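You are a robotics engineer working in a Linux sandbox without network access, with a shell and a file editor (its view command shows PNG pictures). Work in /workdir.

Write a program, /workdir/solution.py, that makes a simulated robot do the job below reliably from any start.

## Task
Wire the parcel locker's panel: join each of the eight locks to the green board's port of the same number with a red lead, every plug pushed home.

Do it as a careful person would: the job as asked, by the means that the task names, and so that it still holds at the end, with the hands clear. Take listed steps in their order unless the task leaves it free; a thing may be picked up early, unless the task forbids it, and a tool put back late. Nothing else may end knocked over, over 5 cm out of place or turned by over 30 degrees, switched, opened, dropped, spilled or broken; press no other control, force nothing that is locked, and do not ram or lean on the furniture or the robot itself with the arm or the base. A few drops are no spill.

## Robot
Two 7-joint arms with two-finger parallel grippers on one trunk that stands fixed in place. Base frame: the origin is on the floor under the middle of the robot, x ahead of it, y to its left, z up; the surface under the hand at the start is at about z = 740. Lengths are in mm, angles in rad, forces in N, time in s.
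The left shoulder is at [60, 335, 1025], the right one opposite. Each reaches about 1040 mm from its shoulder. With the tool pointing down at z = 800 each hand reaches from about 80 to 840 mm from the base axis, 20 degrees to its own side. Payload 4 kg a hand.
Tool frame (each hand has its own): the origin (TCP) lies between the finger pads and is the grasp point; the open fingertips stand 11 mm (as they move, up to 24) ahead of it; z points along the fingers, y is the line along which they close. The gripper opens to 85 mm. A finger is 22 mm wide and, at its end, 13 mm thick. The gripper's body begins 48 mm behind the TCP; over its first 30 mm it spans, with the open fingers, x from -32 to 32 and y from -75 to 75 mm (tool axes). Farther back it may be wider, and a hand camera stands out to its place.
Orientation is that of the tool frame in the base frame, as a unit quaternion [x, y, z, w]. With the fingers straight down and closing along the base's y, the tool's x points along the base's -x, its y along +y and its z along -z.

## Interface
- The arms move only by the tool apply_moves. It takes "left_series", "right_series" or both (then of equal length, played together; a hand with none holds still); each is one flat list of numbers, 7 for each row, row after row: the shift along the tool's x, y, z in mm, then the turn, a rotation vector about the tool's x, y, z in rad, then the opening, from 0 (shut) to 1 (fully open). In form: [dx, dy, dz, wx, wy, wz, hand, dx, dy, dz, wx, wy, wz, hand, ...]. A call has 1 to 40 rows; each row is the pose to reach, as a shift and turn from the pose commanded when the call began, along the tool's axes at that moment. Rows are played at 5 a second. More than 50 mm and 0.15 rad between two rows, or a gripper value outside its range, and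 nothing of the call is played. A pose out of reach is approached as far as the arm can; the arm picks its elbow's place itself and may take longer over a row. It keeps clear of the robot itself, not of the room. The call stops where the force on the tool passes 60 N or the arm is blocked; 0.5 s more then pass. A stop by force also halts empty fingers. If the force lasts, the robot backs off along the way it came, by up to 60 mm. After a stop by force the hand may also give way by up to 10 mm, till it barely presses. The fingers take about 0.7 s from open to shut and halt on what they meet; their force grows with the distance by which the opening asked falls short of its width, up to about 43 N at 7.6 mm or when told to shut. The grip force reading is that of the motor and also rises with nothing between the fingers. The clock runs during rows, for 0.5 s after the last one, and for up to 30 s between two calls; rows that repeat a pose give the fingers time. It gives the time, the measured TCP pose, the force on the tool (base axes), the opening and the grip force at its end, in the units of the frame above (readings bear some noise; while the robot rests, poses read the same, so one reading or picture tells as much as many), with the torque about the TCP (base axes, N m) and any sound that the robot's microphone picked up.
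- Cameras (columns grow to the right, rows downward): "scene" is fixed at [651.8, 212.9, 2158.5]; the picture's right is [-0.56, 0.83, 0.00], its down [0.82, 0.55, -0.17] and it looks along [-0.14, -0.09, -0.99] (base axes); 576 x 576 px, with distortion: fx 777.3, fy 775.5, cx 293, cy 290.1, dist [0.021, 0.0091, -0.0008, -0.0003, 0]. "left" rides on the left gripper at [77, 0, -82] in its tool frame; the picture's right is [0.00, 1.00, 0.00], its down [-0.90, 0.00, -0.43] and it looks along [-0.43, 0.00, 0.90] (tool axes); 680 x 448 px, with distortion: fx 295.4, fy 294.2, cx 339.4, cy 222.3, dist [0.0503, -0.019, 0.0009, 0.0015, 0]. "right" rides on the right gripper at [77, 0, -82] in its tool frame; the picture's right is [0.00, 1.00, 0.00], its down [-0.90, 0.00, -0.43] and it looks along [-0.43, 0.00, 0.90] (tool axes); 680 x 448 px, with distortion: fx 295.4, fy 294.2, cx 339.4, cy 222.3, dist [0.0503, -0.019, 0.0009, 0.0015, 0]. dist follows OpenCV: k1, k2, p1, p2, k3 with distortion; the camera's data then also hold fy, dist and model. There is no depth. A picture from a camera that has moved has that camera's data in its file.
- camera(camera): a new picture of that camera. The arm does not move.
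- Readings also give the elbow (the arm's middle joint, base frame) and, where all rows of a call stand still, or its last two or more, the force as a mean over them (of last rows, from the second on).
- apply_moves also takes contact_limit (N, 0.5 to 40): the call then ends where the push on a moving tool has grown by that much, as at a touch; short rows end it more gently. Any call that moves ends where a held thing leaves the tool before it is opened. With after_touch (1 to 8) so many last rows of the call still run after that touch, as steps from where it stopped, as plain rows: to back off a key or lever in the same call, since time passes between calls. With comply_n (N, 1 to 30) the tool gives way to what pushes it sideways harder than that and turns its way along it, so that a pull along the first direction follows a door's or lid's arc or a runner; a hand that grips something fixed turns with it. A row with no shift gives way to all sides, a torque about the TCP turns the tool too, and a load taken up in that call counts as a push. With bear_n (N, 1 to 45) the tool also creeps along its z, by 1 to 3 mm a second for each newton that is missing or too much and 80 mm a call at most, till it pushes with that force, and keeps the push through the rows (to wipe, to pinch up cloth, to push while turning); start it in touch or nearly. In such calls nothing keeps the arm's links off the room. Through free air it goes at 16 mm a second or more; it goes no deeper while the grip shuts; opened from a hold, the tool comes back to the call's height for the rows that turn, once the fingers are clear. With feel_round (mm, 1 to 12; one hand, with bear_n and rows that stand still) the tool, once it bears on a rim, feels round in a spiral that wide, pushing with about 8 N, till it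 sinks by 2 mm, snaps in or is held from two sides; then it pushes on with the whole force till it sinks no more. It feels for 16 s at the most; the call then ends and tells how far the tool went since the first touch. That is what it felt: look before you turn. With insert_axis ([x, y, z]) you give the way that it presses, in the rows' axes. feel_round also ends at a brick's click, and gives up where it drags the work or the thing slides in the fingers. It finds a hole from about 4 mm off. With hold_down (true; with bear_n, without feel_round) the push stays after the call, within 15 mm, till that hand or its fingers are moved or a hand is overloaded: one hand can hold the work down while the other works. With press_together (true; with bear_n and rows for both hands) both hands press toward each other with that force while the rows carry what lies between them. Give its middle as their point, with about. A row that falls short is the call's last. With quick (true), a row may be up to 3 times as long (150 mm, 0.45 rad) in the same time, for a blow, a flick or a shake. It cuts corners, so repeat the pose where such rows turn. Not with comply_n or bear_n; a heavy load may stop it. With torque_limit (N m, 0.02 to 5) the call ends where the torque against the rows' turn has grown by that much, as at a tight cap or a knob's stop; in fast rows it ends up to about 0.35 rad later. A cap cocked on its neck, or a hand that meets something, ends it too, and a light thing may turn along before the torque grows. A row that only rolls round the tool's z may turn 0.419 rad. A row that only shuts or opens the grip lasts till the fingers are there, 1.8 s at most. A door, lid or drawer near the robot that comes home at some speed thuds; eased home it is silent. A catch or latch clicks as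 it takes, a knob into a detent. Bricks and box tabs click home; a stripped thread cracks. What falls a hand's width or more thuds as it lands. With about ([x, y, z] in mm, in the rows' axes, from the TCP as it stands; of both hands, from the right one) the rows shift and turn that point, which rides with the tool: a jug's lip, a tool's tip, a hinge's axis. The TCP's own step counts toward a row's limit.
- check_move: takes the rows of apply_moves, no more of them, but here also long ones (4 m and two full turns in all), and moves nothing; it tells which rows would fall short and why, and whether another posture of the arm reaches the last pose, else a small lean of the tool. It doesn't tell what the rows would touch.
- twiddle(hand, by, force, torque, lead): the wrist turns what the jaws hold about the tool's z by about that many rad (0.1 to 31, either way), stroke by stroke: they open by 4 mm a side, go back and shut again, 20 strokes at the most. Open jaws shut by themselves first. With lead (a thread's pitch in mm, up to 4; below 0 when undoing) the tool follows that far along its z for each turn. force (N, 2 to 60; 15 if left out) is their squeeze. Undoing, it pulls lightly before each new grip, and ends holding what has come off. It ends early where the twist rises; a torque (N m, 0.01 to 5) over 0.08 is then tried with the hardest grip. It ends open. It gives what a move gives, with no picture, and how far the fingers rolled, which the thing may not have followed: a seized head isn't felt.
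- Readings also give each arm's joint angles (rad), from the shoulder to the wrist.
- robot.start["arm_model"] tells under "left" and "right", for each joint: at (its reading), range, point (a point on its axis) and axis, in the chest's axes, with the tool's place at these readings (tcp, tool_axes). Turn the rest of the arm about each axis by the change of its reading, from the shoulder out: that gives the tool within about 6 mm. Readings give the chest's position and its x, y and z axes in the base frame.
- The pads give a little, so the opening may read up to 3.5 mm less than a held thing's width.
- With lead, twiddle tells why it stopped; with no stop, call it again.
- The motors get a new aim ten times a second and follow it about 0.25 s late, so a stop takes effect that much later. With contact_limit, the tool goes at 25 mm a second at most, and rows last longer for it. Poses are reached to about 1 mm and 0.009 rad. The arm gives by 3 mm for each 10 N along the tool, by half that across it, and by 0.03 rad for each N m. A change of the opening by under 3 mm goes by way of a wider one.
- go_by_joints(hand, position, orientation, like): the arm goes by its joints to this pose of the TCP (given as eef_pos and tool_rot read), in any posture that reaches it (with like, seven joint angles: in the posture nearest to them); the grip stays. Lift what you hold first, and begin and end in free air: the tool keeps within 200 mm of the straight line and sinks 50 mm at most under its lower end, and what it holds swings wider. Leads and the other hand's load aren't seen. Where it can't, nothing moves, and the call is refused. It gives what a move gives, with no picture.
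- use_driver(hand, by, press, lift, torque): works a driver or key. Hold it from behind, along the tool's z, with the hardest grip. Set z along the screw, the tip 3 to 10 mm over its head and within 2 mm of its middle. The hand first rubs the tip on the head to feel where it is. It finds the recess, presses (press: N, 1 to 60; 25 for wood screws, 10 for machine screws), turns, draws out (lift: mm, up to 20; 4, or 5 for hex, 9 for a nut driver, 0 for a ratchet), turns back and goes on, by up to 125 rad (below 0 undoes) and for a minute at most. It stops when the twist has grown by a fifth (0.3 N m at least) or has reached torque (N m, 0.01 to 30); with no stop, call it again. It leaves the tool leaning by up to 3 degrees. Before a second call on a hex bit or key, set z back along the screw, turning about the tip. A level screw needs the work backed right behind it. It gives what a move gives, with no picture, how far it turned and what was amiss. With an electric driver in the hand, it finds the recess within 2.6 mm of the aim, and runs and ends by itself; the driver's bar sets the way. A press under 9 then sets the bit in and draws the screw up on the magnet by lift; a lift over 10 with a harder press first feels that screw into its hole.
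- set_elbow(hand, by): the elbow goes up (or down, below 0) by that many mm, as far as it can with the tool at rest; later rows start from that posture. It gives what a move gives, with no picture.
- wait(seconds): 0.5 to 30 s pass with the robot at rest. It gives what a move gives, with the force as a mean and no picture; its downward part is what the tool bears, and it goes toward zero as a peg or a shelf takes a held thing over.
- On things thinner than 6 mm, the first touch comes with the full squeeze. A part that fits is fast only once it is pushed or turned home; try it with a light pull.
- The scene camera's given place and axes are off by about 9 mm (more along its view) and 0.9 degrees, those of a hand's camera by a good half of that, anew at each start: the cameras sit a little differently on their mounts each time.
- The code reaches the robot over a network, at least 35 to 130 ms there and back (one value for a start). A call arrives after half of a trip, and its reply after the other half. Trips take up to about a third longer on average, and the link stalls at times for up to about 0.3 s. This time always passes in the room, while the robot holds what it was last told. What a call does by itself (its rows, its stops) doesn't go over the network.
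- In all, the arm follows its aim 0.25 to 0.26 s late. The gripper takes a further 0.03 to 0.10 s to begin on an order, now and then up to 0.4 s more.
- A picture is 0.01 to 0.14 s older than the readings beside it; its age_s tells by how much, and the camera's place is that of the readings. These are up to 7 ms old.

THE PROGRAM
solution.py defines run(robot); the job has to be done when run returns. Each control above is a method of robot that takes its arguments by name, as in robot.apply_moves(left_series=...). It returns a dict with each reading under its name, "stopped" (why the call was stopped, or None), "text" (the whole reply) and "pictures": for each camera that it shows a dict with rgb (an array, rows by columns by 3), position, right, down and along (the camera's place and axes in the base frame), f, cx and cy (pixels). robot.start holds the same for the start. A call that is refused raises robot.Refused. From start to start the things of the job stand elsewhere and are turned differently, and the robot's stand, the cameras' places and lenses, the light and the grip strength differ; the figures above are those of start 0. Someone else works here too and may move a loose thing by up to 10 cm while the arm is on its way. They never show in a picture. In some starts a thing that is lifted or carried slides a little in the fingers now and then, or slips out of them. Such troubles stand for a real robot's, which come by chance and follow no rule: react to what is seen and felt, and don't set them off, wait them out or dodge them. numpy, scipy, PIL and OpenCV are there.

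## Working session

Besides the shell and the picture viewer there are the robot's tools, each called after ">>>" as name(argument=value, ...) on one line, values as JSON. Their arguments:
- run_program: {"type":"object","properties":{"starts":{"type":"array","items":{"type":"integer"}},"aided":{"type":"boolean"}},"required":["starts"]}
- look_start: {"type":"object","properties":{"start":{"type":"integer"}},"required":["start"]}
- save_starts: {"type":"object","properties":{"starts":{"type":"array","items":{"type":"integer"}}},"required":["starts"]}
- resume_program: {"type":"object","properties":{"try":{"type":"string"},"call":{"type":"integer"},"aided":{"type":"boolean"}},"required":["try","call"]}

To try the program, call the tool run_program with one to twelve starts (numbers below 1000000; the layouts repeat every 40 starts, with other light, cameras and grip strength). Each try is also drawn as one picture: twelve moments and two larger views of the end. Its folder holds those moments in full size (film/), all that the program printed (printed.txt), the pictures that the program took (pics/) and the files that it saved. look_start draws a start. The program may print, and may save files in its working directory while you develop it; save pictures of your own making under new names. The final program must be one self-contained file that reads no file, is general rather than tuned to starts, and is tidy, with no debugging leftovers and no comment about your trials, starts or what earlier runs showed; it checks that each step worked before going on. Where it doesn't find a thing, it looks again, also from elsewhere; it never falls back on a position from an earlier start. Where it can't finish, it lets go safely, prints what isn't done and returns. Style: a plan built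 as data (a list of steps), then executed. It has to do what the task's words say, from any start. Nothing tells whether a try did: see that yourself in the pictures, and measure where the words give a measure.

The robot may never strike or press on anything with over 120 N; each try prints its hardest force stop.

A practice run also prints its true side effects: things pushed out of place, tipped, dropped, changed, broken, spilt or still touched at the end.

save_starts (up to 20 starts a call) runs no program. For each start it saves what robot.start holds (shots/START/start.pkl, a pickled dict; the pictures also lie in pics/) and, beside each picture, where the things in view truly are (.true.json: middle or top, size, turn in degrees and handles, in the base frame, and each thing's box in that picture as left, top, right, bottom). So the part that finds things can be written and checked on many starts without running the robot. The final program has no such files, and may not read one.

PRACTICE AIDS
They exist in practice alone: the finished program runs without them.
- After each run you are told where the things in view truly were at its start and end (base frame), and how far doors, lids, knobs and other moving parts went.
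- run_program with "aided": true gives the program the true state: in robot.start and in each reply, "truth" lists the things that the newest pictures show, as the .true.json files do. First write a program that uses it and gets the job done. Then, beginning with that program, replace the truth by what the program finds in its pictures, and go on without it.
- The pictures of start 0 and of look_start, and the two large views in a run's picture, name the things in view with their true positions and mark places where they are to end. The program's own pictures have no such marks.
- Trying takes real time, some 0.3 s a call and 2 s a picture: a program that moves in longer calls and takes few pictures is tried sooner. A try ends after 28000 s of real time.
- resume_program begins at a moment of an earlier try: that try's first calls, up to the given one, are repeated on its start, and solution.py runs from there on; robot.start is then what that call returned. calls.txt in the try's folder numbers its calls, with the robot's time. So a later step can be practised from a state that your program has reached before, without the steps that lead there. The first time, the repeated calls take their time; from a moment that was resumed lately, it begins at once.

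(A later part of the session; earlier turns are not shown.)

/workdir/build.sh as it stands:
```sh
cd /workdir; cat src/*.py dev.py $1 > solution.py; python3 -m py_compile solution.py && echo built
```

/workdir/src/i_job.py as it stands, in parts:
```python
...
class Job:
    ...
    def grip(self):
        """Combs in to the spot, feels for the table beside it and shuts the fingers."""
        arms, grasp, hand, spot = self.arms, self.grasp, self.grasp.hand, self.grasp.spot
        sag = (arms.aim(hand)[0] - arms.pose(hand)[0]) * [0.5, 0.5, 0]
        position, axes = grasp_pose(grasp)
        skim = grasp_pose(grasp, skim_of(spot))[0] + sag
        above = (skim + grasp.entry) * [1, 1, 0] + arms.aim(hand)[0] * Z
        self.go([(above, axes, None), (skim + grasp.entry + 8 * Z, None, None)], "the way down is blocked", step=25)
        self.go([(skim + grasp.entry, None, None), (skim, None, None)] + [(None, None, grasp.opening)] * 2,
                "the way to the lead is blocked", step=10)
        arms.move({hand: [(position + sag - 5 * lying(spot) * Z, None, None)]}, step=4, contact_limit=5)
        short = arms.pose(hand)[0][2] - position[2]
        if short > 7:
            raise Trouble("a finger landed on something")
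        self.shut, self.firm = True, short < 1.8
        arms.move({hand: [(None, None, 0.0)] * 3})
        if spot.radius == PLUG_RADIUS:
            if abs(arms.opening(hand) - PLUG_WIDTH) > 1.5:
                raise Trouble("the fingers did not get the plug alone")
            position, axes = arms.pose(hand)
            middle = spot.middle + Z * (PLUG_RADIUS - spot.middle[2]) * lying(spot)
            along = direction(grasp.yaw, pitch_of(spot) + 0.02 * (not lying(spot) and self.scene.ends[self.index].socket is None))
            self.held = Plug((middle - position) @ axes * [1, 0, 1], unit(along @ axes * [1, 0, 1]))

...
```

```bash
cd /workdir && cut -c1-210 runs/012_start3/dev.txt | grep -v "^  pic" | head -130
```

```text
unwind left True [-0.   0.  -0.2  1.6  0.   1.5  2.9] [-0.4  0.5 -0.9  1.4 -2.7 -1.4 -0.4] 21.1
unwind right True [ 0.6  0.2 -0.1  1.3  0.   1.6  2.4] [-0.3  0.5 -0.9  1.4 -2.8 -1.4 -0.6] 33.6
   q [ 0.   0.   0.1  0.   0.1  0.3 -0.2] [ 0.2  0.   0.2 -0.   0.1  0.3 -0.3]
   q [ 0.3  0.2  0.3 -0.4 -0.1 -0.  -0.7] [ 0.4  0.2  0.3 -0.4 -0.1 -0.1 -0.8]
   q [-0.1  0.3 -0.1 -0.3  0.1  0.   0.6] [-0.   0.2 -0.1 -0.2  0.1  0.   0.4]
   q [ 0.1  0.4  0.1 -0.7 -0.1 -0.3  0.2] [ 0.2  0.4  0.1 -0.6 -0.1 -0.3  0.1]
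   q [-0.4 -0.1 -0.1  0.1 -0.2 -0.2  0.3] [ 0.4  0.  -0.  -0.2 -0.2 -0.2 -0.3]
   q [ 0.2 -0.  -0.  -0.1 -0.2 -0.2 -0.2] [-0.2 -0.1 -0.1  0.  -0.3 -0.2  0.1]
   q [ 0.3  0.2  0.1 -0.4 -0.1 -0.2 -0.1] [-0.1  0.2  0.1 -0.3 -0.1 -0.1  0.1]
   q [-0.2  0.2  0.  -0.3 -0.1 -0.2  0.2] [ 0.4  0.3  0.1 -0.5 -0.1 -0.2 -0.2]
SCENE 0 c26 pics 8..15 ends 16 dt 7  13(-121,319,7|-5)-14(-116,366,6|-5) 8/60 ; 9(-98,-395,6|26)-10(-119,-353,7|26) 16/60 ; 6(-102,-71,7|-20)-15(-82,-27,7|-24) 13/60 ; 5(-78,153,7|-21)-8(-95,109,7|-22) 10/60 ; 
  plan dt 2.4 out {}
TAKE c26 4  [-129.4   59.6    7. ] hd 6 pt -0 cost 0.1 risk 0.0 l yaw 6 tilt 10 sh -5.0 side 0 open 25 
  c29 t=72.2 l [-140.    60.4   47.7] e [-0.7  2.8 -1.4] r [ 4  4 -1] F [ 0.1 -0.3  0.1] o 1.8 0.0 
  c30 t=73.8 l [-140.4   59.5   39.9] e [-1.1  1.9 -1.2] r [ 4  6 -1] F [ 0.5  0.2 -0.1] o 25.1 0.0 
  c31 t=75.7 l [-139.2   59.2   26. ] e [0. 0. 0.] r [0 0 0] F [-0.2  0.3  0.8] o 24.8 0.1 stopped in row 6 (left hand): the force on the tool changed  q [ 0.2  0.9 -0.5  1.7 -2.3 -0.7 -1.3]
  c32 t=77.1 l [-138.9   59.5   26.4] e [0.3 0.3 0.4] r [0 0 0] F [-0.2 -0.3  0.6] o 12.7 26.9 
  c33 t=78.5 l [-139.1   59.5   81. ] e [ 0.1  0.3 -1.4] r [0 0 0] F [ 1.1  0.3 -0.8] o 12.7 26.5 
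OFFSET [0.  0.  3.5]
INSERT ('lock', 3) [-5.2 -0.  25.1] [-98.6   0.   16.8]
  c35 t=81.5 l [-36.8 237.   58.9] e [ 0.1  0.  -1. ] r [ 1 -4  5] F [0.  0.1 0.5] o 12.7 26.7 
  c36 t=82.3 l [-36.  237.7  60.4] e [-0.1  0.9 -0.4] r [-1 -6  5] F [-0.2 -0.1  0.3] o 12.7 26.7 
  c37 t=84.7 l [-32.9 237.2  60.4] e [0. 0. 0.] r [0 0 0] F [-1.9 -0.7  0.5] o 12.7 26.9 stopped in row 9 (left hand): the force on the tool changed  q [-0.2  0.9 -0.7  1.5 -2.4 -0.8 -0.7]
  c38 t=85.5 l [-35.5 236.4  61.7] e [ 0.4 -0.4  0.9] r [ -4 -14  -5] F [ 0.1 -0.3 -0.2] o 12.7 26.4 
  c39 t=93.6 l [-22.7 237.7  57.4] e [0. 0. 0.] r [0 0 0] F [-0.1 -0.1 -0.7] o 12.7 26.5 stopped in row 1 (left hand): it sank and bears again, or is q [-0.2  1.  -0.7  1.4 -2.4 -0.9 -0.6]
   >> ['the left tool went since the first touch: [10.3, 0.8, -4.1]', 'heard: snap']
  c40 t=94.4 l [-23.8 237.1  55.7] e [-0.6 -0.6 -1.7] r [-2  0  1] F [-2.5 -2.  -1.1] o 12.7 26.8 
  c41 t=95.8 l [-22.8 238.1  56.9] e [ 0.4  0.4 -0.5] r [-4  0  1] F [-0.4 -0.2 -1.5] o 21.5 0.0 
  c42 t=99.2 l [-24.4 239.4 125.3] e [-1.2  1.7  0.3] r [-4  0  1] F [ 0.2 -0.7  0.4] o 21.5 0.2 
SCENE 1 c54 pics 18..25 ends 16 dt 8  13(-120,319,7|-4)-14(-116,366,6|-5) 8/60 ; 9(-98,-396,5|25)-10(-119,-353,6|26) 15/60 ; 8(-102,-71,7|-20)-15(-83,-27,7|-22) 13/60 ; 6(-95,109,7|-21)-7(-78,153,7|-21) 9/60 ; 
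  plan dt 3.0 out {}
TAKE c54 3  [-109.2 -170.6    6.9] hd 18 pt -1 cost 0.2 risk 0.0 r yaw 18 tilt 10 sh -5.0 side 0 open 25 
  c57 t=125.5 r [-119.9 -173.1   51.7] e [-0.1  1.9  2.7] r [ 7  3 -9] F [-0.8  0.5  0.3] o 1.0 0.0 
  c58 t=127.3 r [-119.6 -173.8   44. ] e [0.2 1.2 3. ] r [  7   5 -11] F [-1.   0.1  0. ] o 25.1 0.2 
  c59 t=129.2 r [-119.6 -174.8   25.8] e [0.2 0.2 4.9] r [  5   5 -11] F [-0.  -0.2  3.8] o 25.1 0.1 
  c60 t=130.8 r [-118.8 -176.2   26.1] e [ 1.  -1.2  5.2] r [  1   3 -12] F [-0.  -2.6  4.2] o 13.1 27.0 
  c61 t=132.9 r [-119.2 -174.1   82.2] e [0.6 0.9 0.1] r [  5   5 -11] F [ 0.3 -0.5 -0.4] o 13.1 26.6 
OFFSET [ 0.   0.  -3.5]
INSERT ('lock', 6) [-7.6  0.  18.1] [-98.5   0.   17.2]
  c63 t=135.2 r [ -38.7 -238.    51.5] e [-0.6 -1.  -1.1] r [ 6  4 -2] F [-0.8 -0.4 -0.7] o 13.1 26.8 
  c64 t=136.1 r [ -37.1 -236.9   53.1] e [-0.  -0.9 -0.8] r [ 6  4 -2] F [-0.3 -0.1 -0.2] o 13.1 26.7 
  c65 t=139.2 r [ -24.5 -236.9   55.5] e [0. 0. 0.] r [0 0 0] F [-0.6 -0.4  0.3] o 13.1 27.1 stopped in row 13 (right hand): the force on the tool change q [-0.1  1.  -0.6  1.4 -2.4 -0.9 -0.7]
   >> ['heard: snap']
  c66 t=140.0 r [ -25.1 -236.9   54.9] e [-0.1  0.  -0.6] r [ 4 -8 -3] F [-1.   0.3 -1.1] o 13.1 26.5 
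  c67 t=141.4 r [ -25.1 -236.9   54.9] e [-0.1  0.  -0.6] r [ 4 -8 -3] F [-0.5  0.  -0.3] o 21.4 0.1 
  c68 t=144.8 r [ -25.3 -236.8  123.5] e [-0.3  0.1 -1.5] r [  4 -10  -3] F [ 0.7 -0.   0.2] o 22.2 0.1 
SCENE 2 c80 pics 28..35 ends 16 dt 6  10(-119,-353,6|26)-11(-98,-395,6|25) 15/60 ; 8(-121,319,7|-4)-9(-116,366,6|-5) 8/60 ; 7(-102,-71,7|-21)-14(-83,-27,7|-22) 9/60 ; 5(-136,-274,7|-7)-15(-118,-241,8|1) 9/60 ; 
  plan dt 1.2 out {'l6': np.float64(0.0)}
TAKE c80 7  [-101.9  -70.9    7.2] hd -21 pt -1 cost 0.2 risk 0.0 r yaw -21 tilt 10 sh -5.0 side 0 open 25 
  c83 t=167.5 r [-109.2  -66.3   47.5] e [ 2.1  1.4 -1.8] r [ 2 -9 -3] F [-0.1  0.4 -0.3] o 1.1 0.0 
  c84 t=169.3 r [-108.8  -66.6   39.5] e [ 2.5  1.1 -1.8] r [ 0 -9 -5] F [-0.1  0.2  0.1] o 25.3 0.1 
  c85 t=171.2 r [-108.4  -67.8   25.9] e [0. 0. 0.] r [0 0 0] F [ 0.2 -1.2  1. ] o 25.5 0.5 stopped in row 6 (right hand): the force on the tool changed q [ 0.4  0.9 -0.4  1.4 -2.4 -0.8 -1.5]
  c86 t=173.6 r [-107.9  -67.3   26.3] e [0.5 0.5 0.4] r [ 0 -2  0] F [ 0.6 -1.2  2.2] o 12.7 27.6 
  c87 t=175.0 r [-109.5  -65.4   81.2] e [-1.1  2.4 -1.1] r [ 2 -1  0] F [-0.1 -0.3  0.4] o 12.7 26.7 
OFFSET [0.  3.5 0. ]
INSERT ('lock', 5) [-3.  -3.5 21.2] [-98.3   0.   18.2]
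  c89 t=177.5 r [ -35.6 -171.    55.6] e [-1.2  0.5 -0.7] r [ 5 -1 -7] F [0.3 0.3 0.4] o 12.7 27.3 
  c90 t=178.3 r [ -33.7 -170.8   56.7] e [-0.3  1.1 -0.3] r [ 5 -1 -7] F [-0.2 -0.1 -1.6] o 12.7 26.2 
  c91 t=181.6 r [ -20.  -174.6   56.1] e [0. 0. 0.] r [0 0 0] F [-0.1 -0.5 -0.5] o 12.7 26.3 stopped in row 13 (right hand): the force on the tool change q [ 0.   1.  -0.6  1.3 -2.4 -0.9 -0.8]
   >> ['heard: snap']
  c92 t=183.2 r [ -20.3 -175.    55.7] e [ 0.2 -0.4 -0.4] r [6 1 0] F [-0.1 -0.1 -2. ] o 12.7 26.3 
  c93 t=184.6 r [ -19.9 -174.8   56.5] e [ 0.6 -0.2  0.4] r [ 4  1 -1] F [ 0.5 -0.7 -0.9] o 21.7 0.1 
  c94 t=188.8 r [ -19.1 -174.5  124.9] e [ 1.4  0.1 -0.1] r [6 1 0] F [-0.8  0.2  0.6] o 21.7 0.1 
SCENE 3 c106 pics 38..45 ends 16 dt 7  12(-121,319,7|-4)-13(-115,366,6|-4) 9/60 ; 9(-119,-353,6|26)-10(-97,-396,5|25) 17/60 ; 6(-78,153,7|-21)-7(-96,109,7|-22) 10/60 ; 4(-136,-274,7|-7)-15(-117,-241,8|0) 10/60 
  plan dt 1.6 out {'l6': np.float64(0.0)}
TAKE c106 8  [-70.9 -24.2   6.7] hd 30 pt -2 cost 0.2 risk 0.0 r yaw 30 tilt 10 sh -5.0 side 0 open 25 
  c109 t=212.8 r [-79.2 -28.7  50.2] e [ 0.8 -0.8  0.3] r [-1  2 -2] F [0.5 0.3 0.1] o 1.6 0.1 
  c110 t=214.5 r [-77.7 -28.7  41.7] e [ 2.3 -0.8 -0.2] r [-1  2 -4] F [ 0.3 -0.1  1.3] o 24.9 0.0 
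  c111 t=216.5 r [-78.5 -29.5  25.9] e [0. 0. 0.] r [0 0 0] F [-1.2 -0.2  0.7] o 24.9 0.3 stopped in row 6 (right hand): the force on the tool changed q [ 0.2  1.1 -0.7  1.3 -2.3 -0.9 -0.6]
  c112 t=218.9 r [-78.9 -28.5  26.1] e [-0.4  1.   0.2] r [0 0 0] F [ 0.6 -0.5  1.9] o 12.4 27.3 
  c113 t=220.3 r [-79.1 -27.6  82.2] e [-0.6  1.9  0.1] r [0 0 0] F [ 0.5 -0.2 -0.3] o 12.4 26.7 
OFFSET [ 0 -3  3]
INSERT ('port', 5) [-5.5  3.  24.4] [-98.5   0.   17.1]
  c115 t=223.4 r [-38.2 -18.1  61. ] e [-1.1  1.9  1.9] r [3 0 5] F [-0.4  0.2 -0.2] o 12.4 26.5 
  c116 t=224.3 r [-37.  -20.4  57.9] e [-0.9  1.8  0.7] r [3 0 5] F [ 0.9 -0.   0.1] o 12.4 27.2 
  c117 t=227.7 r [-23.4 -17.3  55.9] e [0. 0. 0.] r [0 0 0] F [-1.2  2.7 -1.1] o 12.4 27.0 stopped in row 14 (right hand): the force on the tool change q [ 0.3  1.1 -0.6  1.  -2.4 -1.1 -0.9]
   >> ['heard: snap']
  c118 t=228.5 r [-23.8 -17.1  55.1] e [ 0.1  0.2 -0.8] r [  8 -10  -2] F [-0.6  4.5 -1.4] o 12.4 26.9 
  c119 t=230.3 r [-23.8 -17.2  55.1] e [ 0.1  0.1 -0.8] r [  8 -10   0] F [-0.7  0.7 -0.2] o 22.1 0.0 
  c120 t=234.5 r [-23.  -20.1 126.6] e [ 0.9 -2.8  1.6] r [  1 -10  -9] F [ 0.2 -0.7 -0.1] o 21.7 0.1 
SCENE 4 c132 pics 48..55 ends 16 dt 7  12(-121,319,7|-5)-14(-115,366,6|-5) 8/60 ; 9(-97,-396,6|25)-11(-119,-353,6|26) 15/60 ; 7(-78,153,7|-21)-8(-96,109,7|-21) 10/60 ; 5(-136,-274,7|-7)-15(-117,-241,8|1) 11/60 
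  plan dt 1.6 out {'p5': np.float64(-0.5), 'l6': np.float64(0.0)}
TAKE c132 10  [-81.8 -98.3   6.8] hd 32 pt -2 cost 0.2 risk 0.0 r yaw 32 tilt 10 sh -5.0 side 0 open 25 
   q [-0.4 -0.  -0.1 -0.1 -0.2 -0.2  0.3] [ 0.3  0.3  0.  -0.2  0.1  0.1  0.1]
  c135 t=258.6 r [ -90.2 -102.6   50.3] e [-0.8 -1.4  0.6] r [  1 -10  -6] F [-0.4 -0.2  0. ] o 2.0 0.1 
  c136 t=260.4 r [ -89.6 -103.8   42.5] e [-0.2 -2.6  0.8] r [  1 -17  -6] F [-1.3  0.   0.6] o 25.0 0.0 
  c137 t=262.4 r [ -89.6 -104.    26.1] e [0. 0. 0.] r [0 0 0] F [-0.2  0.   0.2] o 25.0 0.1 stopped in row 6 (right hand): the force on the tool changed q [ 0.1  1.  -0.7  1.5 -2.3 -0.8 -0.5]
  c138 t=263.8 r [ -88.6 -103.9   26.6] e [1.  0.1 0.5] r [0 0 0] F [-0.4  1.3  2.1] o 12.8 27.2 
  c139 t=265.2 r [ -89.6 -104.3   81.6] e [-0.  -0.3 -1. ] r [0 0 0] F [-0.8  0.6 -0.3] o 12.8 27.1 
OFFSET [0 0 6]
INSERT ('port', 6) [-4.3  0.  27.9] [-98.3   0.   18.6]
  c141 t=267.8 r [-35.8 -50.5  62.1] e [ 1.1  0.5 -0.5] r [-2 -3  3] F [-0.1 -0.2  0. ] o 12.8 26.6 
  c142 t=268.6 r [-34.9 -50.9  62.2] e [ 1.   0.6 -0.8] r [-2 -3  3] F [0.5 0.4 0. ] o 12.8 26.7 
  c143 t=270.8 r [-31.8 -50.9  63.6] e [0. 0. 0.] r [0 0 0] F [-2.1 -1.2 -0.4] o 12.8 26.5 stopped in row 8 (right hand): the force on the tool changed q [ 0.3  1.  -0.6  1.1 -2.4 -1.  -0.9]
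  c144 t=271.8 r [-34.9 -52.2  64.2] e [ 1.  -0.7  1.2] r [  0 -11   3] F [-0.1 -0.4 -0.1] o 12.8 27.2 
  c145 t=290.3 r [-21.8 -50.6  56.7] e [0. 0. 0.] r [0 0 0] F [-0.4 -0.4  0.1] o 12.8 27.0 stopped in row 1 (right hand): it sank and bears again, or i q [ 0.3  1.1 -0.6  1.  -2.4 -1.1 -0.9]
   >> ['the right tool went since the first touch: [10.3, 1.1, -6.6]', 'heard: snap']
  c146 t=291.1 r [-22.4 -50.9  56. ] e [-0.1 -0.3 -0.7] r [-4  9  1] F [-2.8 -0.3 -1.4] o 12.8 26.8 
  c147 t=292.5 r [-21.5 -50.7  56.8] e [ 0.8 -0.1  0.1] r [-4  1  1] F [ 0.1 -0.7  0.4] o 21.5 0.1 
  c148 t=295.9 r [-22.2 -50.2 125.7] e [0.1 0.4 0.7] r [-4 -1  1] F [-0.1 -0.7 -0.1] o 21.5 0.1 
   q [-0.4 -0.1 -0.1  0.  -0.2 -0.2  0.3] [ 0.4  0.  -0.  -0.2 -0.2 -0.2 -0.3]
   q [ 0.2 -0.  -0.1 -0.1 -0.2 -0.2 -0.2] [-0.2 -0.1 -0.1  0.  -0.3 -0.2  0.1]
   q [ 0.3  0.2  0.  -0.4 -0.1 -0.2 -0.2] [-0.1  0.2  0.  -0.3 -0.1 -0.1  0.1]
   q [-0.2  0.2  0.  -0.3 -0.1 -0.2  0.2] [ 0.4  0.3  0.1 -0.5 -0.1 -0.2 -0.2]
SCENE 5 c160 pics 58..65 ends 16 dt 6  13(-121,319,7|-5)-15(-116,366,6|-4) 8/60 ; 11(-98,-396,6|25)-12(-120,-353,7|26) 15/60 ; 8(-95,109,7|-21)-10(-78,153,7|-21) 10/60 ; 6(-184,240,7|23)-14(-166,197,7|22) 7/60 
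  plan dt 1.2 out {'l6': np.float64(0.0), 'p5': np.float64(-0.5)}
TAKE c160 7  [-134.4 -275.     6.9] hd -13 pt -1 cost 0.1 risk 0.0 r yaw -13 tilt 10 sh -5.0 side 0 open 25 
  c163 t=317.6 r [-142.3 -272.5   50.6] e [1.1 1.3 1.5] r [2 3 3] F [-0.1  0.9  0.6] o 1.8 0.1 
  c164 t=320.0 r [-142.8 -273.9   40.8] e [ 0.6 -0.  -0.3] r [0 3 3] F [0.7 0.2 0.2] o 25.3 0.0 
  c165 t=322.0 r [-143.5 -273.    25.7] e [0. 0. 0.] r [0 0 0] F [-1.   0.1  1. ] o 25.3 0.1 stopped in row 6 (right hand): the force on the tool changed q [-0.1  0.8 -0.4  1.9 -2.3 -0.5 -1.2]
  c166 t=323.6 r [-143.9 -273.2   26.1] e [-0.4 -0.2  0.4] r [0 0 0] F [1.5 1.1 2.4] o 12.9 26.6 
  c167 t=325.0 r [-144.2 -273.8   80.9] e [-0.7 -0.8 -1.2] r [-2  0  0] F [-0.1  0.2 -0.1] o 12.9 27.0 
OFFSET [ 0  2 -2]
INSERT ('lock', 7) [-6.6 -2.  19.5] [-98.5  -0.   17. ]
  c169 t=327.4 r [ -38.  -297.8   53.3] e [-0.7 -0.8 -0.8] r [-2 -1  1] F [-0.9  0.3 -0.8] o 12.9 27.0 
  c170 t=328.2 r [ -36.  -296.8   54.7] e [ 0.3 -0.6 -0.2] r [-2 -1 -1] F [-0.4  0.4  0. ] o 12.9 27.4 
  c171 t=331.3 r [ -22.9 -298.6   54.8] e [0. 0. 0.] r [0 0 0] F [ 0.2 -2.4  0.4] o 12.9 27.1 stopped in row 13 (right hand): the force on the tool change q [-0.2  0.9 -0.6  1.4 -2.4 -0.8 -0.7]
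   >> ['heard: snap']
  c172 t=332.1 r [ -23.4 -299.    54.4] e [-0.  -0.4 -0.4] r [  2 -13  -1] F [-0.8 -3.1 -0.6] o 12.9 26.8 
  c173 t=333.6 r [ -23.4 -296.8   54.3] e [ 0.   1.8 -0.5] r [  2 -11  -1] F [-0.  -0.6  0.3] o 21.7 0.0 
  c174 t=337.2 r [ -22.6 -299.   125.2] e [ 0.8 -0.4  0.2] r [  2 -11  -1] F [-0. -1.  0.] o 21.7 0.1 
END real 662
```

```bash
cd /workdir && sed -i 's/position + sag - 5 \* lying(spot) \* Z/position + sag - 8 * lying(spot) * Z/' src/i_job.py && sed -i "/if len(paths)==2 and _ns\[0\] in (0,5)/d" dev.py && sh build.sh
```

```text
built
```

>>> run_program(starts=[11,12,13,14,15,16,17,18,19,20,21,23])

```text
start 11: the program ran to its end; ended at 844 s after 504 calls; force stops 0; side effects: none; picture: runs/013_start11/film.png
truly, at the start (base frame, mm): lock lead middle [482.0, 281.0, 743.0]; barrel plug middle [600.0, 292.0, 746.0], turned -96.0 degrees; barrel plug middle [594.0, 245.0, 746.0], turned -96.0 degrees; lock lead middle [559.0, 242.0, 744.0]; barrel plug middle [670.0, 208.0, 746.0], turned -119.0 degrees; barrel plug middle [647.0, 166.0, 746.0], turned -118.0 degrees; lock lead middle [537.0, 157.0, 743.0]; barrel plug middle [647.0, 116.0, 746.0], turned -122.0 degrees; barrel plug middle [622.0, 76.0, 746.0], turned -122.0 degrees; lock lead middle [573.0, 3.0, 744.0]; barrel plug middle [682.0, 44.0, 746.0], turned -75.0 degrees; barrel plug middle [690.0, 1.0, 746.0], turned -84.0 degrees; lock lead middle [500.0, -41.0, 744.0]; barrel plug middle [605.0, -86.0, 747.0], turned -123.0 degrees; barrel plug middle [590.0, -119.0, 746.0], turned -121.0 degrees; lock lead middle [545.0, -139.0, 743.0]
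truly, at the end (base frame, mm): lock lead middle [620.0, 170.0, 760.0]; barrel plug middle [717.0, 291.0, 776.0], turned -90.0 degrees; barrel plug middle [717.0, 49.0, 776.0], turned -90.0 degrees; lock lead middle [614.0, 125.0, 759.0]; barrel plug middle [717.0, 229.0, 776.0], turned -90.0 degrees; barrel plug middle [717.0, 16.0, 776.0], turned -92.0 degrees; lock lead middle [611.0, 73.0, 757.0]; barrel plug middle [716.0, 167.0, 775.0], turned -90.0 degrees; barrel plug middle [717.0, -19.0, 776.0], turned -90.0 degrees; lock lead middle [609.0, 19.0, 757.0]; barrel plug middle [717.0, 105.0, 776.0], turned -89.0 degrees; barrel plug middle [717.0, -53.0, 776.0], turned -90.0 degrees; lock lead middle [608.0, -168.0, 759.0]; barrel plug middle [717.0, -87.0, 776.0], turned -90.0 degrees; barrel plug middle [717.0, -245.0, 776.0], turned -90.0 degrees; lock lead middle [611.0, -214.0, 758.0]
All eight locks are wired.

start 12: the program ran to its end; ended at 809 s after 510 calls; force stops 0; side effects: none; picture: runs/013_start12/film.png
truly, at the start (base frame, mm): lock lead middle [565.0, 223.0, 745.0]; barrel plug middle [650.0, 304.0, 746.0], turned -54.0 degrees; barrel plug middle [672.0, 272.0, 746.0], turned -54.0 degrees; lock lead middle [547.0, 201.0, 744.0]; barrel plug middle [663.0, 208.0, 747.0], turned -100.0 degrees; barrel plug middle [659.0, 163.0, 746.0], turned -95.0 degrees; lock lead middle [483.0, 77.0, 743.0]; barrel plug middle [600.0, 91.0, 746.0], turned -95.0 degrees; barrel plug middle [596.0, 45.0, 746.0], turned -95.0 degrees; lock lead middle [482.0, -43.0, 744.0]; barrel plug middle [596.0, -14.0, 746.0], turned -87.0 degrees; barrel plug middle [598.0, -61.0, 746.0], turned -88.0 degrees; lock lead middle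 [566.0, -70.0, 743.0]; barrel plug middle [683.0, -54.0, 746.0], turned -94.0 degrees; barrel plug middle [680.0, -101.0, 746.0], turned -94.0 degrees; lock lead middle [547.0, -166.0, 743.0]
truly, at the end (base frame, mm): lock lead middle [620.0, 170.0, 760.0]; barrel plug middle [717.0, 291.0, 776.0], turned -90.0 degrees; barrel plug middle [717.0, 49.0, 776.0], turned -90.0 degrees; lock lead middle [615.0, 122.0, 758.0]; barrel plug middle [716.0, 229.0, 775.0], turned -89.0 degrees; barrel plug middle [717.0, 15.0, 776.0], turned -90.0 degrees; lock lead middle [611.0, 73.0, 757.0]; barrel plug middle [717.0, 167.0, 776.0], turned -90.0 degrees; barrel plug middle [717.0, -19.0, 776.0], turned -90.0 degrees; lock lead middle [608.0, 28.0, 760.0]; barrel plug middle [717.0, 105.0, 776.0], turned -90.0 degrees; barrel plug middle [717.0, -53.0, 776.0], turned -90.0 degrees; lock lead middle [608.0, -163.0, 757.0]; barrel plug middle [717.0, -87.0, 776.0], turned -90.0 degrees; barrel plug middle [717.0, -245.0, 775.0], turned -91.0 degrees; lock lead middle [611.0, -212.0, 759.0]
All eight locks are wired.

start 13: the program ran to its end; ended at 876 s after 523 calls; force stops 0; side effects: none; picture: runs/013_start13/film.png
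truly, at the start (base frame, mm): lock lead middle [375.0, 325.0, 743.0]; barrel plug middle [491.0, 346.0, 746.0], turned -91.0 degrees; barrel plug middle [490.0, 299.0, 746.0], turned -91.0 degrees; lock lead middle [355.0, 258.0, 743.0]; barrel plug middle [472.0, 259.0, 746.0], turned -101.0 degrees; barrel plug middle [463.0, 213.0, 746.0], turned -101.0 degrees; lock lead middle [306.0, 57.0, 743.0]; barrel plug middle [401.0, 125.0, 746.0], turned -66.0 degrees; barrel plug middle [420.0, 82.0, 746.0], turned -66.0 degrees; lock lead middle [389.0, 106.0, 745.0]; barrel plug middle [505.0, 114.0, 746.0], turned -98.0 degrees; barrel plug middle [498.0, 67.0, 746.0], turned -98.0 degrees; lock lead middle [413.0, -58.0, 743.0]; barrel plug middle [525.0, -23.0, 746.0], turned -84.0 degrees; barrel plug middle [530.0, -70.0, 746.0], turned -84.0 degrees; lock lead middle [343.0, -183.0, 743.0]
truly, at the end (base frame, mm): lock lead middle [470.0, 220.0, 760.0]; barrel plug middle [567.0, 341.0, 776.0], turned -90.0 degrees; barrel plug middle [567.0, 99.0, 776.0], turned -90.0 degrees; lock lead middle [465.0, 172.0, 757.0]; barrel plug middle [567.0, 279.0, 775.0], turned -90.0 degrees; barrel plug middle [567.0, 65.0, 776.0], turned -90.0 degrees; lock lead middle [460.0, 124.0, 761.0]; barrel plug middle [567.0, 217.0, 776.0], turned -90.0 degrees; barrel plug middle [567.0, 31.0, 776.0], turned -90.0 degrees; lock lead middle [458.0, 78.0, 758.0]; barrel plug middle [567.0, 155.0, 776.0], turned -90.0 degrees; barrel plug middle [567.0, -3.0, 775.0], turned -90.0 degrees; lock lead middle [461.0, -163.0, 758.0]; barrel plug middle [567.0, -71.0, 776.0], turned -90.0 degrees; barrel plug middle [567.0, -257.0, 776.0], turned -91.0 degrees; lock lead middle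 [465.0, -211.0, 757.0]
All eight locks are wired.

start 14: the program ran to its end; ended at 1037 s after 629 calls; force stops 0; side effects: none; picture: runs/013_start14/film.png
truly, at the start (base frame, mm): lock lead middle [341.0, 384.0, 743.0]; barrel plug middle [458.0, 381.0, 746.0], turned -103.0 degrees; barrel plug middle [447.0, 336.0, 746.0], turned -103.0 degrees; lock lead middle [469.0, 297.0, 743.0]; barrel plug middle [574.0, 353.0, 746.0], turned -78.0 degrees; barrel plug middle [583.0, 307.0, 746.0], turned -78.0 degrees; lock lead middle [461.0, 156.0, 743.0]; barrel plug middle [575.0, 188.0, 746.0], turned -86.0 degrees; barrel plug middle [578.0, 141.0, 746.0], turned -86.0 degrees; lock lead middle [468.0, 74.0, 745.0]; barrel plug middle [584.0, 82.0, 746.0], turned -87.0 degrees; barrel plug middle [578.0, 40.0, 746.0], turned -107.0 degrees; lock lead middle [400.0, 98.0, 745.0]; barrel plug middle [506.0, 72.0, 749.0], turned -120.0 degrees; barrel plug middle [509.0, 48.0, 747.0], turned -100.0 degrees; lock lead middle [460.0, 35.0, 745.0]
truly, at the end (base frame, mm): lock lead middle [520.0, 271.0, 760.0]; barrel plug middle [617.0, 391.0, 776.0], turned -90.0 degrees; barrel plug middle [617.0, 149.0, 776.0], turned -90.0 degrees; lock lead middle [515.0, 219.0, 758.0]; barrel plug middle [617.0, 329.0, 776.0], turned -90.0 degrees; barrel plug middle [617.0, 115.0, 776.0], turned -90.0 degrees; lock lead middle [509.0, -58.0, 758.0]; barrel plug middle [616.0, 13.0, 776.0], turned -90.0 degrees; barrel plug middle [617.0, -145.0, 776.0], turned -90.0 degrees; lock lead middle [534.0, 135.0, 757.0]; barrel plug middle [616.0, 267.0, 775.0], turned -90.0 degrees; barrel plug middle [617.0, 81.0, 776.0], turned -91.0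 degrees; lock lead middle [508.0, 132.0, 759.0]; barrel plug middle [617.0, 205.0, 776.0], turned -90.0 degrees; barrel plug middle [617.0, 47.0, 776.0], turned -90.0 degrees; lock lead middle [547.0, -64.0, 763.0]
All eight locks are wired.

start 15: the program ran to its end; ended at 747 s after 464 calls; force stops 0; side effects: none; picture: runs/013_start15/film.png
truly, at the start (base frame, mm): lock lead middle [438.0, 291.0, 743.0]; barrel plug middle [555.0, 304.0, 746.0], turned -95.0 degrees; barrel plug middle [551.0, 257.0, 746.0], turned -95.0 degrees; lock lead middle [361.0, 190.0, 744.0]; barrel plug middle [471.0, 205.0, 746.0], turned -97.0 degrees; barrel plug middle [481.0, 172.0, 746.0], turned -90.0 degrees; lock lead middle [394.0, 125.0, 745.0]; barrel plug middle [505.0, 105.0, 746.0], turned -111.0 degrees; barrel plug middle [498.0, 65.0, 746.0], turned -114.0 degrees; lock lead middle [421.0, -13.0, 743.0]; barrel plug middle [539.0, -13.0, 746.0], turned -102.0 degrees; barrel plug middle [529.0, -59.0, 746.0], turned -102.0 degrees; lock lead middle [411.0, -131.0, 743.0]; barrel plug middle [526.0, -104.0, 746.0], turned -89.0 degrees; barrel plug middle [527.0, -151.0, 746.0], turned -88.0 degrees; lock lead middle [401.0, -242.0, 743.0]
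truly, at the end (base frame, mm): lock lead middle [520.0, 171.0, 761.0]; barrel plug middle [617.0, 291.0, 776.0], turned -90.0 degrees; barrel plug middle [617.0, 49.0, 776.0], turned -90.0 degrees; lock lead middle [515.0, 118.0, 760.0]; barrel plug middle [617.0, 229.0, 776.0], turned -90.0 degrees; barrel plug middle [617.0, 15.0, 776.0], turned -90.0 degrees; lock lead middle [511.0, 77.0, 758.0]; barrel plug middle [617.0, 167.0, 776.0], turned -90.0 degrees; barrel plug middle [617.0, -19.0, 776.0], turned -90.0 degrees; lock lead middle [508.0, 24.0, 758.0]; barrel plug middle [617.0, 105.0, 776.0], turned -90.0 degrees; barrel plug middle [617.0, -53.0, 776.0], turned -90.0 degrees; lock lead middle [508.0, -167.0, 758.0]; barrel plug middle [617.0, -87.0, 776.0], turned -90.0 degrees; barrel plug middle [617.0, -245.0, 776.0], turned -90.0 degrees; lock lead middle [511.0, -214.0, 758.0]
All eight locks are wired.

start 16: the program ran to its end; ended at 827 s after 508 calls; force stops 0; side effects: none; picture: runs/013_start16/film.png
truly, at the start (base frame, mm): lock lead middle [474.0, 371.0, 743.0]; barrel plug middle [583.0, 425.0, 746.0], turned -71.0 degrees; barrel plug middle [586.0, 374.0, 746.0], turned -76.0 degrees; lock lead middle [455.0, 289.0, 743.0]; barrel plug middle [560.0, 339.0, 746.0], turned -75.0 degrees; barrel plug middle [573.0, 296.0, 746.0], turned -80.0 degrees; lock lead middle [559.0, 177.0, 745.0]; barrel plug middle [656.0, 239.0, 746.0], turned -73.0 degrees; barrel plug middle [677.0, 196.0, 746.0], turned -67.0 degrees; lock lead middle [520.0, 152.0, 743.0]; barrel plug middle [634.0, 158.0, 746.0], turned -97.0 degrees; barrel plug middle [632.0, 110.0, 746.0], turned -97.0 degrees; lock lead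 middle [539.0, -16.0, 745.0]; barrel plug middle [628.0, 64.0, 747.0], turned -60.0 degrees; barrel plug middle [650.0, 20.0, 747.0], turned -64.0 degrees; lock lead middle [551.0, -15.0, 744.0]
truly, at the end (base frame, mm): lock lead middle [614.0, 272.0, 761.0]; barrel plug middle [716.0, 379.0, 776.0], turned -89.0 degrees; barrel plug middle [717.0, 165.0, 776.0], turned -91.0 degrees; lock lead middle [620.0, 320.0, 760.0]; barrel plug middle [717.0, 441.0, 776.0], turned -90.0 degrees; barrel plug middle [717.0, 199.0, 776.0], turned -90.0 degrees; lock lead middle [614.0, 209.0, 756.0]; barrel plug middle [717.0, 317.0, 776.0], turned -89.0 degrees; barrel plug middle [716.0, 131.0, 775.0], turned -90.0 degrees; lock lead middle [635.0, 33.0, 761.0]; barrel plug middle [717.0, 63.0, 776.0], turned -90.0 degrees; barrel plug middle [717.0, -95.0, 776.0], turned -91.0 degrees; lock lead middle [608.0, 168.0, 760.0]; barrel plug middle [717.0, 254.0, 776.0], turned -88.0 degrees; barrel plug middle [717.0, 97.0, 776.0], turned -90.0 degrees; lock lead middle [618.0, -102.0, 757.0]
All eight locks are wired.

start 17: the program ran to its end; ended at 754 s after 466 calls; force stops 0; side effects: none; picture: runs/013_start17/film.png
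truly, at the start (base frame, mm): lock lead middle [343.0, 262.0, 743.0]; barrel plug middle [461.0, 269.0, 746.0], turned -101.0 degrees; barrel plug middle [453.0, 223.0, 746.0], turned -98.0 degrees; lock lead middle [420.0, 294.0, 744.0]; barrel plug middle [543.0, 291.0, 746.0], turned -99.0 degrees; barrel plug middle [520.0, 245.0, 746.0], turned -102.0 degrees; lock lead middle [363.0, 148.0, 743.0]; barrel plug middle [478.0, 124.0, 746.0], turned -113.0 degrees; barrel plug middle [459.0, 81.0, 746.0], turned -113.0 degrees; lock lead middle [463.0, 143.0, 744.0]; barrel plug middle [581.0, 133.0, 746.0], turned -107.0 degrees; barrel plug middle [567.0, 88.0, 746.0], turned -107.0 degrees; lock lead middle [366.0, -29.0, 743.0]; barrel plug middle [472.0, 21.0, 746.0], turned -77.0 degrees; barrel plug middle [483.0, -25.0, 746.0], turned -77.0 degrees; lock lead middle [350.0, -140.0, 743.0]
truly, at the end (base frame, mm): lock lead middle [514.0, 174.0, 760.0]; barrel plug middle [616.0, 279.0, 776.0], turned -90.0 degrees; barrel plug middle [617.0, 65.0, 775.0], turned -90.0 degrees; lock lead middle [520.0, 220.0, 759.0]; barrel plug middle [616.0, 341.0, 776.0], turned -90.0 degrees; barrel plug middle [617.0, 99.0, 776.0], turned -90.0 degrees; lock lead middle [508.0, 77.0, 757.0]; barrel plug middle [617.0, 155.0, 776.0], turned -90.0 degrees; barrel plug middle [617.0, -3.0, 776.0], turned -90.0 degrees; lock lead middle [511.0, 124.0, 758.0]; barrel plug middle [617.0, 217.0, 775.0], turned -90.0 degrees; barrel plug middle [617.0, 31.0, 776.0], turned -90.0 degrees; lock lead middle [508.0, -117.0, 759.0]; barrel plug middle [617.0, -37.0, 776.0], turned -90.0 degrees; barrel plug middle [617.0, -195.0, 775.0], turned -90.0 degrees; lock lead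 middle [521.0, -248.0, 761.0]
All eight locks are wired.

start 18: the program ran to its end; ended at 1286 s after 806 calls; force stops 0; side effects: none; picture: runs/013_start18/film.png
truly, at the start (base frame, mm): lock lead middle [312.0, 381.0, 743.0]; barrel plug middle [427.0, 357.0, 746.0], turned -114.0 degrees; barrel plug middle [408.0, 314.0, 746.0], turned -114.0 degrees; lock lead middle [385.0, 185.0, 743.0]; barrel plug middle [478.0, 258.0, 746.0], turned -66.0 degrees; barrel plug middle [499.0, 215.0, 746.0], turned -63.0 degrees; lock lead middle [362.0, 164.0, 746.0]; barrel plug middle [485.0, 151.0, 747.0], turned -103.0 degrees; barrel plug middle [459.0, 109.0, 746.0], turned -102.0 degrees; lock lead middle [357.0, 0.0, 744.0]; barrel plug middle [462.0, 51.0, 746.0], turned -72.0 degrees; barrel plug middle [466.0, 30.0, 747.0], turned -66.0 degrees; lock lead middle [379.0, -38.0, 744.0]; barrel plug middle [500.0, -50.0, 746.0], turned -103.0 degrees; barrel plug middle [480.0, -87.0, 746.0], turned -103.0 degrees; lock lead middle [424.0, -149.0, 743.0]
truly, at the end (base frame, mm): lock lead middle [470.0, 220.0, 760.0]; barrel plug middle [567.0, 341.0, 776.0], turned -90.0 degrees; barrel plug middle [567.0, 99.0, 776.0], turned -90.0 degrees; lock lead middle [465.0, 173.0, 758.0]; barrel plug middle [567.0, 279.0, 776.0], turned -90.0 degrees; barrel plug middle [567.0, 65.0, 776.0], turned -90.0 degrees; lock lead middle [458.0, 83.0, 757.0]; barrel plug middle [567.0, 155.0, 776.0], turned -90.0 degrees; barrel plug middle [566.0, -2.0, 776.0], turned -92.0 degrees; lock lead middle [456.0, 102.0, 759.0]; barrel plug middle [567.0, 217.0, 776.0], turned -90.0 degrees; barrel plug middle [537.0, -31.0, 751.0],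 turned -111.0 degrees; lock lead middle [468.0, -82.0, 765.0]; barrel plug middle [567.0, -37.0, 776.0], turned -90.0 degrees; barrel plug middle [566.0, -194.0, 776.0], turned -93.0 degrees; lock lead middle [463.0, -173.0, 758.0]
Not wired: locks [3].

start 19: the program ran to its end; ended at 816 s after 512 calls; force stops 0; side effects: none; picture: runs/013_start19/film.png
truly, at the start (base frame, mm): lock lead middle [450.0, 283.0, 743.0]; barrel plug middle [563.0, 317.0, 746.0], turned -85.0 degrees; barrel plug middle [567.0, 270.0, 746.0], turned -85.0 degrees; lock lead middle [563.0, 391.0, 743.0]; barrel plug middle [673.0, 350.0, 746.0], turned -122.0 degrees; barrel plug middle [648.0, 310.0, 746.0], turned -122.0 degrees; lock lead middle [499.0, 206.0, 743.0]; barrel plug middle [616.0, 204.0, 746.0], turned -103.0 degrees; barrel plug middle [606.0, 158.0, 746.0], turned -103.0 degrees; lock lead middle [469.0, 68.0, 743.0]; barrel plug middle [582.0, 100.0, 746.0], turned -86.0 degrees; barrel plug middle [585.0, 54.0, 746.0], turned -86.0 degrees; lock lead middle [570.0, -80.0, 743.0]; barrel plug middle [662.0, -6.0, 746.0], turned -67.0 degrees; barrel plug middle [683.0, -49.0, 746.0], turned -62.0 degrees; lock lead middle [551.0, -91.0, 745.0]
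truly, at the end (base frame, mm): lock lead middle [620.0, 269.0, 759.0]; barrel plug middle [717.0, 391.0, 776.0], turned -89.0 degrees; barrel plug middle [717.0, 150.0, 776.0], turned -92.0 degrees; lock lead middle [623.0, 246.0, 759.0]; barrel plug middle [716.0, 329.0, 776.0], turned -90.0 degrees; barrel plug middle [717.0, 115.0, 775.0], turned -90.0 degrees; lock lead middle [611.0, 176.0, 757.0]; barrel plug middle [717.0, 267.0, 775.0], turned -90.0 degrees; barrel plug middle [717.0, 81.0, 775.0], turned -90.0 degrees; lock lead middle [608.0, 128.0, 757.0]; barrel plug middle [717.0, 205.0, 776.0], turned -90.0 degrees; barrel plug middle [717.0, 47.0, 775.0], turned -90.0 degrees; lock lead middle [608.0, -63.0, 757.0]; barrel plug middle [717.0, 13.0, 776.0], turned -91.0 degrees; barrel plug middle [716.0, -144.0, 775.0], turned -93.0 degrees; lock lead middle [616.0, -171.0, 755.0]
All eight locks are wired.

start 20: the program ran to its end; ended at 800 s after 485 calls; force stops 0; side effects: none; picture: runs/013_start20/film.png
truly, at the start (base frame, mm): lock lead middle [477.0, 235.0, 744.0]; barrel plug middle [568.0, 306.0, 746.0], turned -64.0 degrees; barrel plug middle [591.0, 267.0, 746.0], turned -67.0 degrees; lock lead middle [493.0, 200.0, 745.0]; barrel plug middle [609.0, 192.0, 746.0], turned -103.0 degrees; barrel plug middle [601.0, 152.0, 746.0], turned -106.0 degrees; lock lead middle [552.0, 166.0, 743.0]; barrel plug middle [673.0, 149.0, 746.0], turned -109.0 degrees; barrel plug middle [647.0, 108.0, 746.0], turned -105.0 degrees; lock lead middle [535.0, -42.0, 745.0]; barrel plug middle [639.0, 15.0, 746.0], turned -67.0 degrees; barrel plug middle [648.0, -22.0, 746.0], turned -71.0 degrees; lock lead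 middle [475.0, -108.0, 744.0]; barrel plug middle [586.0, -78.0, 747.0], turned -89.0 degrees; barrel plug middle [593.0, -122.0, 746.0], turned -86.0 degrees; lock lead middle [548.0, -183.0, 743.0]
truly, at the end (base frame, mm): lock lead middle [621.0, 170.0, 760.0]; barrel plug middle [717.0, 291.0, 776.0], turned -90.0 degrees; barrel plug middle [717.0, 49.0, 776.0], turned -90.0 degrees; lock lead middle [641.0, 94.0, 804.0]; barrel plug middle [716.0, 228.0, 776.0], turned -87.0 degrees; barrel plug middle [717.0, 16.0, 776.0], turned -92.0 degrees; lock lead middle [611.0, 74.0, 759.0]; barrel plug middle [717.0, 167.0, 776.0], turned -90.0 degrees; barrel plug middle [717.0, -19.0, 776.0], turned -90.0 degrees; lock lead middle [609.0, 18.0, 757.0]; barrel plug middle [717.0, 105.0, 776.0], turned -89.0 degrees; barrel plug middle [717.0, -53.0, 776.0], turned -90.0 degrees; lock lead middle [608.0, -165.0, 760.0]; barrel plug middle [717.0, -87.0, 776.0], turned -90.0 degrees; barrel plug middle [717.0, -245.0, 776.0], turned -90.0 degrees; lock lead middle [611.0, -212.0, 757.0]
All eight locks are wired.

start 21: the program ran to its end; ended at 749 s after 465 calls; force stops 0; side effects: none; picture: runs/013_start21/film.png
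truly, at the start (base frame, mm): lock lead middle [318.0, 249.0, 743.0]; barrel plug middle [431.0, 276.0, 746.0], turned -87.0 degrees; barrel plug middle [435.0, 229.0, 747.0], turned -88.0 degrees; lock lead middle [400.0, 227.0, 744.0]; barrel plug middle [503.0, 268.0, 746.0], turned -84.0 degrees; barrel plug middle [523.0, 223.0, 746.0], turned -84.0 degrees; lock lead middle [474.0, 200.0, 744.0]; barrel plug middle [589.0, 175.0, 746.0], turned -114.0 degrees; barrel plug middle [570.0, 133.0, 746.0], turned -115.0 degrees; lock lead middle [467.0, 14.0, 743.0]; barrel plug middle [582.0, 42.0, 746.0], turned -88.0 degrees; barrel plug middle [583.0, -5.0, 746.0], turned -88.0 degrees; lock lead middle [389.0, -92.0, 743.0]; barrel plug middle [499.0, -50.0, 746.0], turned -81.0 degrees; barrel plug middle [506.0, -97.0, 746.0], turned -81.0 degrees; lock lead middle [394.0, -190.0, 745.0]
truly, at the end (base frame, mm): lock lead middle [517.0, 184.0, 761.0]; barrel plug middle [617.0, 279.0, 776.0], turned -90.0 degrees; barrel plug middle [617.0, 65.0, 775.0], turned -90.0 degrees; lock lead middle [528.0, 201.0, 762.0]; barrel plug middle [617.0, 341.0, 776.0], turned -89.0 degrees; barrel plug middle [617.0, 99.0, 776.0], turned -90.0 degrees; lock lead middle [516.0, 112.0, 759.0]; barrel plug middle [617.0, 216.0, 775.0], turned -88.0 degrees; barrel plug middle [616.0, 32.0, 776.0], turned -93.0 degrees; lock lead middle [509.0, 76.0, 757.0]; barrel plug middle [617.0, 155.0, 776.0], turned -90.0 degrees; barrel plug middle [617.0, -3.0, 776.0], turned -90.0 degrees; lock lead middle [508.0, -118.0, 757.0]; barrel plug middle [617.0, -38.0, 776.0], turned -88.0 degrees; barrel plug middle [617.0, -195.0, 776.0], turned -90.0 degrees; lock lead middle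 [511.0, -164.0, 758.0]
All eight locks are wired.

start 23: the program ran to its end; ended at 839 s after 524 calls; force stops 0; side effects: none; picture: runs/013_start23/film.png
truly, at the start (base frame, mm): lock lead middle [445.0, 309.0, 743.0]; barrel plug middle [560.0, 333.0, 746.0], turned -90.0 degrees; barrel plug middle [560.0, 286.0, 746.0], turned -90.0 degrees; lock lead middle [455.0, 198.0, 744.0]; barrel plug middle [570.0, 230.0, 746.0], turned -83.0 degrees; barrel plug middle [569.0, 183.0, 746.0], turned -88.0 degrees; lock lead middle [404.0, 148.0, 744.0]; barrel plug middle [517.0, 139.0, 747.0], turned -110.0 degrees; barrel plug middle [514.0, 103.0, 746.0], turned -105.0 degrees; lock lead middle [485.0, 103.0, 744.0]; barrel plug middle [608.0, 86.0, 746.0], turned -107.0 degrees; barrel plug middle [580.0, 48.0, 746.0], turned -103.0 degrees; lock lead middle [466.0, -68.0, 743.0]; barrel plug middle [575.0, -23.0, 746.0], turned -79.0 degrees; barrel plug middle [584.0, -69.0, 746.0], turned -79.0 degrees; lock lead middle [424.0, -168.0, 743.0]
truly, at the end (base frame, mm): lock lead middle [570.0, 222.0, 758.0]; barrel plug middle [666.0, 341.0, 776.0], turned -90.0 degrees; barrel plug middle [667.0, 99.0, 776.0], turned -90.0 degrees; lock lead middle [565.0, 172.0, 757.0]; barrel plug middle [667.0, 279.0, 776.0], turned -89.0 degrees; barrel plug middle [667.0, 65.0, 776.0], turned -90.0 degrees; lock lead middle [561.0, 123.0, 760.0]; barrel plug middle [667.0, 217.0, 776.0], turned -89.0 degrees; barrel plug middle [667.0, 31.0, 776.0], turned -90.0 degrees; lock lead middle [558.0, 79.0, 759.0]; barrel plug middle [667.0, 155.0, 776.0], turned -89.0 degrees; barrel plug middle [667.0, -3.0, 776.0], turned -90.0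 degrees; lock lead middle [558.0, -115.0, 758.0]; barrel plug middle [667.0, -37.0, 776.0], turned -90.0 degrees; barrel plug middle [667.0, -195.0, 776.0], turned -90.0 degrees; lock lead middle [561.0, -165.0, 759.0]
All eight locks are wired.
```

```bash
cd /workdir && rm -rf src_v3 && cp -r src src_v3 && python3 odd.py '013_start*'
```

```text
== 013_start11 20 scenes  END real 1741 All eight locks are wired.
  S14 cable(-183,14,2|57) r0.0 l
  S16 cable(-163,276,3|-63) r0.0 l
  S18 (-14,237,36|0) r0.0 l PRESSlock3
== 013_start12 20 scenes  END real 1753 All eight locks are wired.
  S15 (-121,-84,7|-62) r1.1 r !another cable lies over the plug
  S16 cable(-162,-32,7|-77) r0.0 r
  S18 (-14,-175,36|0) r0.0 r PRESSlock5
== 013_start13 21 scenes  END real 1891 All eight locks are wired.
  S7 cable(-216,112,5|11) r0.0 l
  S12 cable(-205,151,2|-68) r0.0 l
  S14 cable(-214,-123,3|20) r0.0 r
  S16 cable(-200,-79,2|-64) r0.0 r
== 013_start14 26 scenes  END real 2338 All eight locks are wired.
  S9 P6-L3:60/18 (-22,95,7|39) r5.0 l>P5 !the plug did not snap home
  S12 P6-L6:60/13 P3-L3:60/13 cable(-122,-7,12|34) r0.4 r
  S14 n=15 P6-L6:60/7 (-58,315,6|44) r0.0 l>L2
  S16 n=15 P6-L6:60/7 (-14,51,36|0) r9.5 l PRESSport3
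  S17 n=15 P6-L6:60/3
  S19 L4-15:60/7 P6-L6:60/7 (-376,-46,24|-87) r0.0 l !the plug is not where it was seen
  S20 P6-L6:60/40 cable(-172,49,3|-47) r12.0 l
  S21 P6-L6:60/7 cable(-174,74,4|-41) r0.0 l
  S22 P6-L6:60/16 cable(-188,94,4|-46) r0.0 l
  S23 P6-L6:60/39 (-105,-19,9|-65) r3.0 l !the plug is held too high to be put in
== 013_start15 18 scenes  END real 1530 All eight locks are wired.
  S15 cable(-135,264,5|50) r4.0 l
  S16 (-102,298,6|53) r7.3 l>L2
== 013_start16 20 scenes  END real 1898 All eight locks are wired.
  S12 cable(-74,-72,2|29) r1.3 r
  S14 cable(-120,52,4|-32) r0.9 l
  S16 cable(-146,-67,7|-85) r1.7 r
== 013_start17 18 scenes  END real 1580 All eight locks are wired.
  S15 cable(-174,199,1|57) r0.6 l
== 013_start18 42 scenes  END real 2785 Not wired: locks [3].
  S7 cable(-163,56,5|18) r0.0 l
  S10 cable(-217,111,5|41) r0.0 l
  S13 (-37,-125,6|25) r0.3 r !the plug is held too high to be put in
  S18 n=15
  S19 (-49,-9,11|-2) r8.3 l !the plug is not where it was seen
  S20 n=15 P4-L4:16/4
  S21 cable(-148,20,9|-60) r0.0 l
  S22 L3-15:60/10 (-371,27,11|-78) r0.0 r !the plug is not where it was seen
  S23 n=15
  S24 n=15
  S25 L3-15:60/6 (-412,333,6|74) r0.0 r !the hand did not get over the lead (out of r
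  S26 n=15
   ...
== 013_start19 20 scenes  END real 1756 All eight locks are wired.
  S15 cable(-154,213,4|57) r12.8 l
  S16 (-154,237,7|53) r13.7 l>L1
  S17 FD{p,2} cable(-127,263,14|-69) r1.8 l
== 013_start20 19 scenes  END real 1716 All eight locks are wired.
  S14 cable(-183,-5,1|52) r0.0 r
  S16 cable(-192,228,2|-45) r0.0 l
== 013_start21 18 scenes  END real 1637 All eight locks are wired.
  S13 cable(-148,186,4|56) r9.0 l
  S17 P2-L2:15/2 P1-L1:27/2
== 013_start23 21 scenes  END real 1788 All eight locks are wired.
  S9 (-64,112,6|-17) r0.6 l !the fingers did not get the plug alone
  S12 cable(-127,74,7|14) r0.0 l
  S17 cable(-201,141,2|-65) r0.0 l
  S18 cable(-227,159,4|-55) r0.0 l
```

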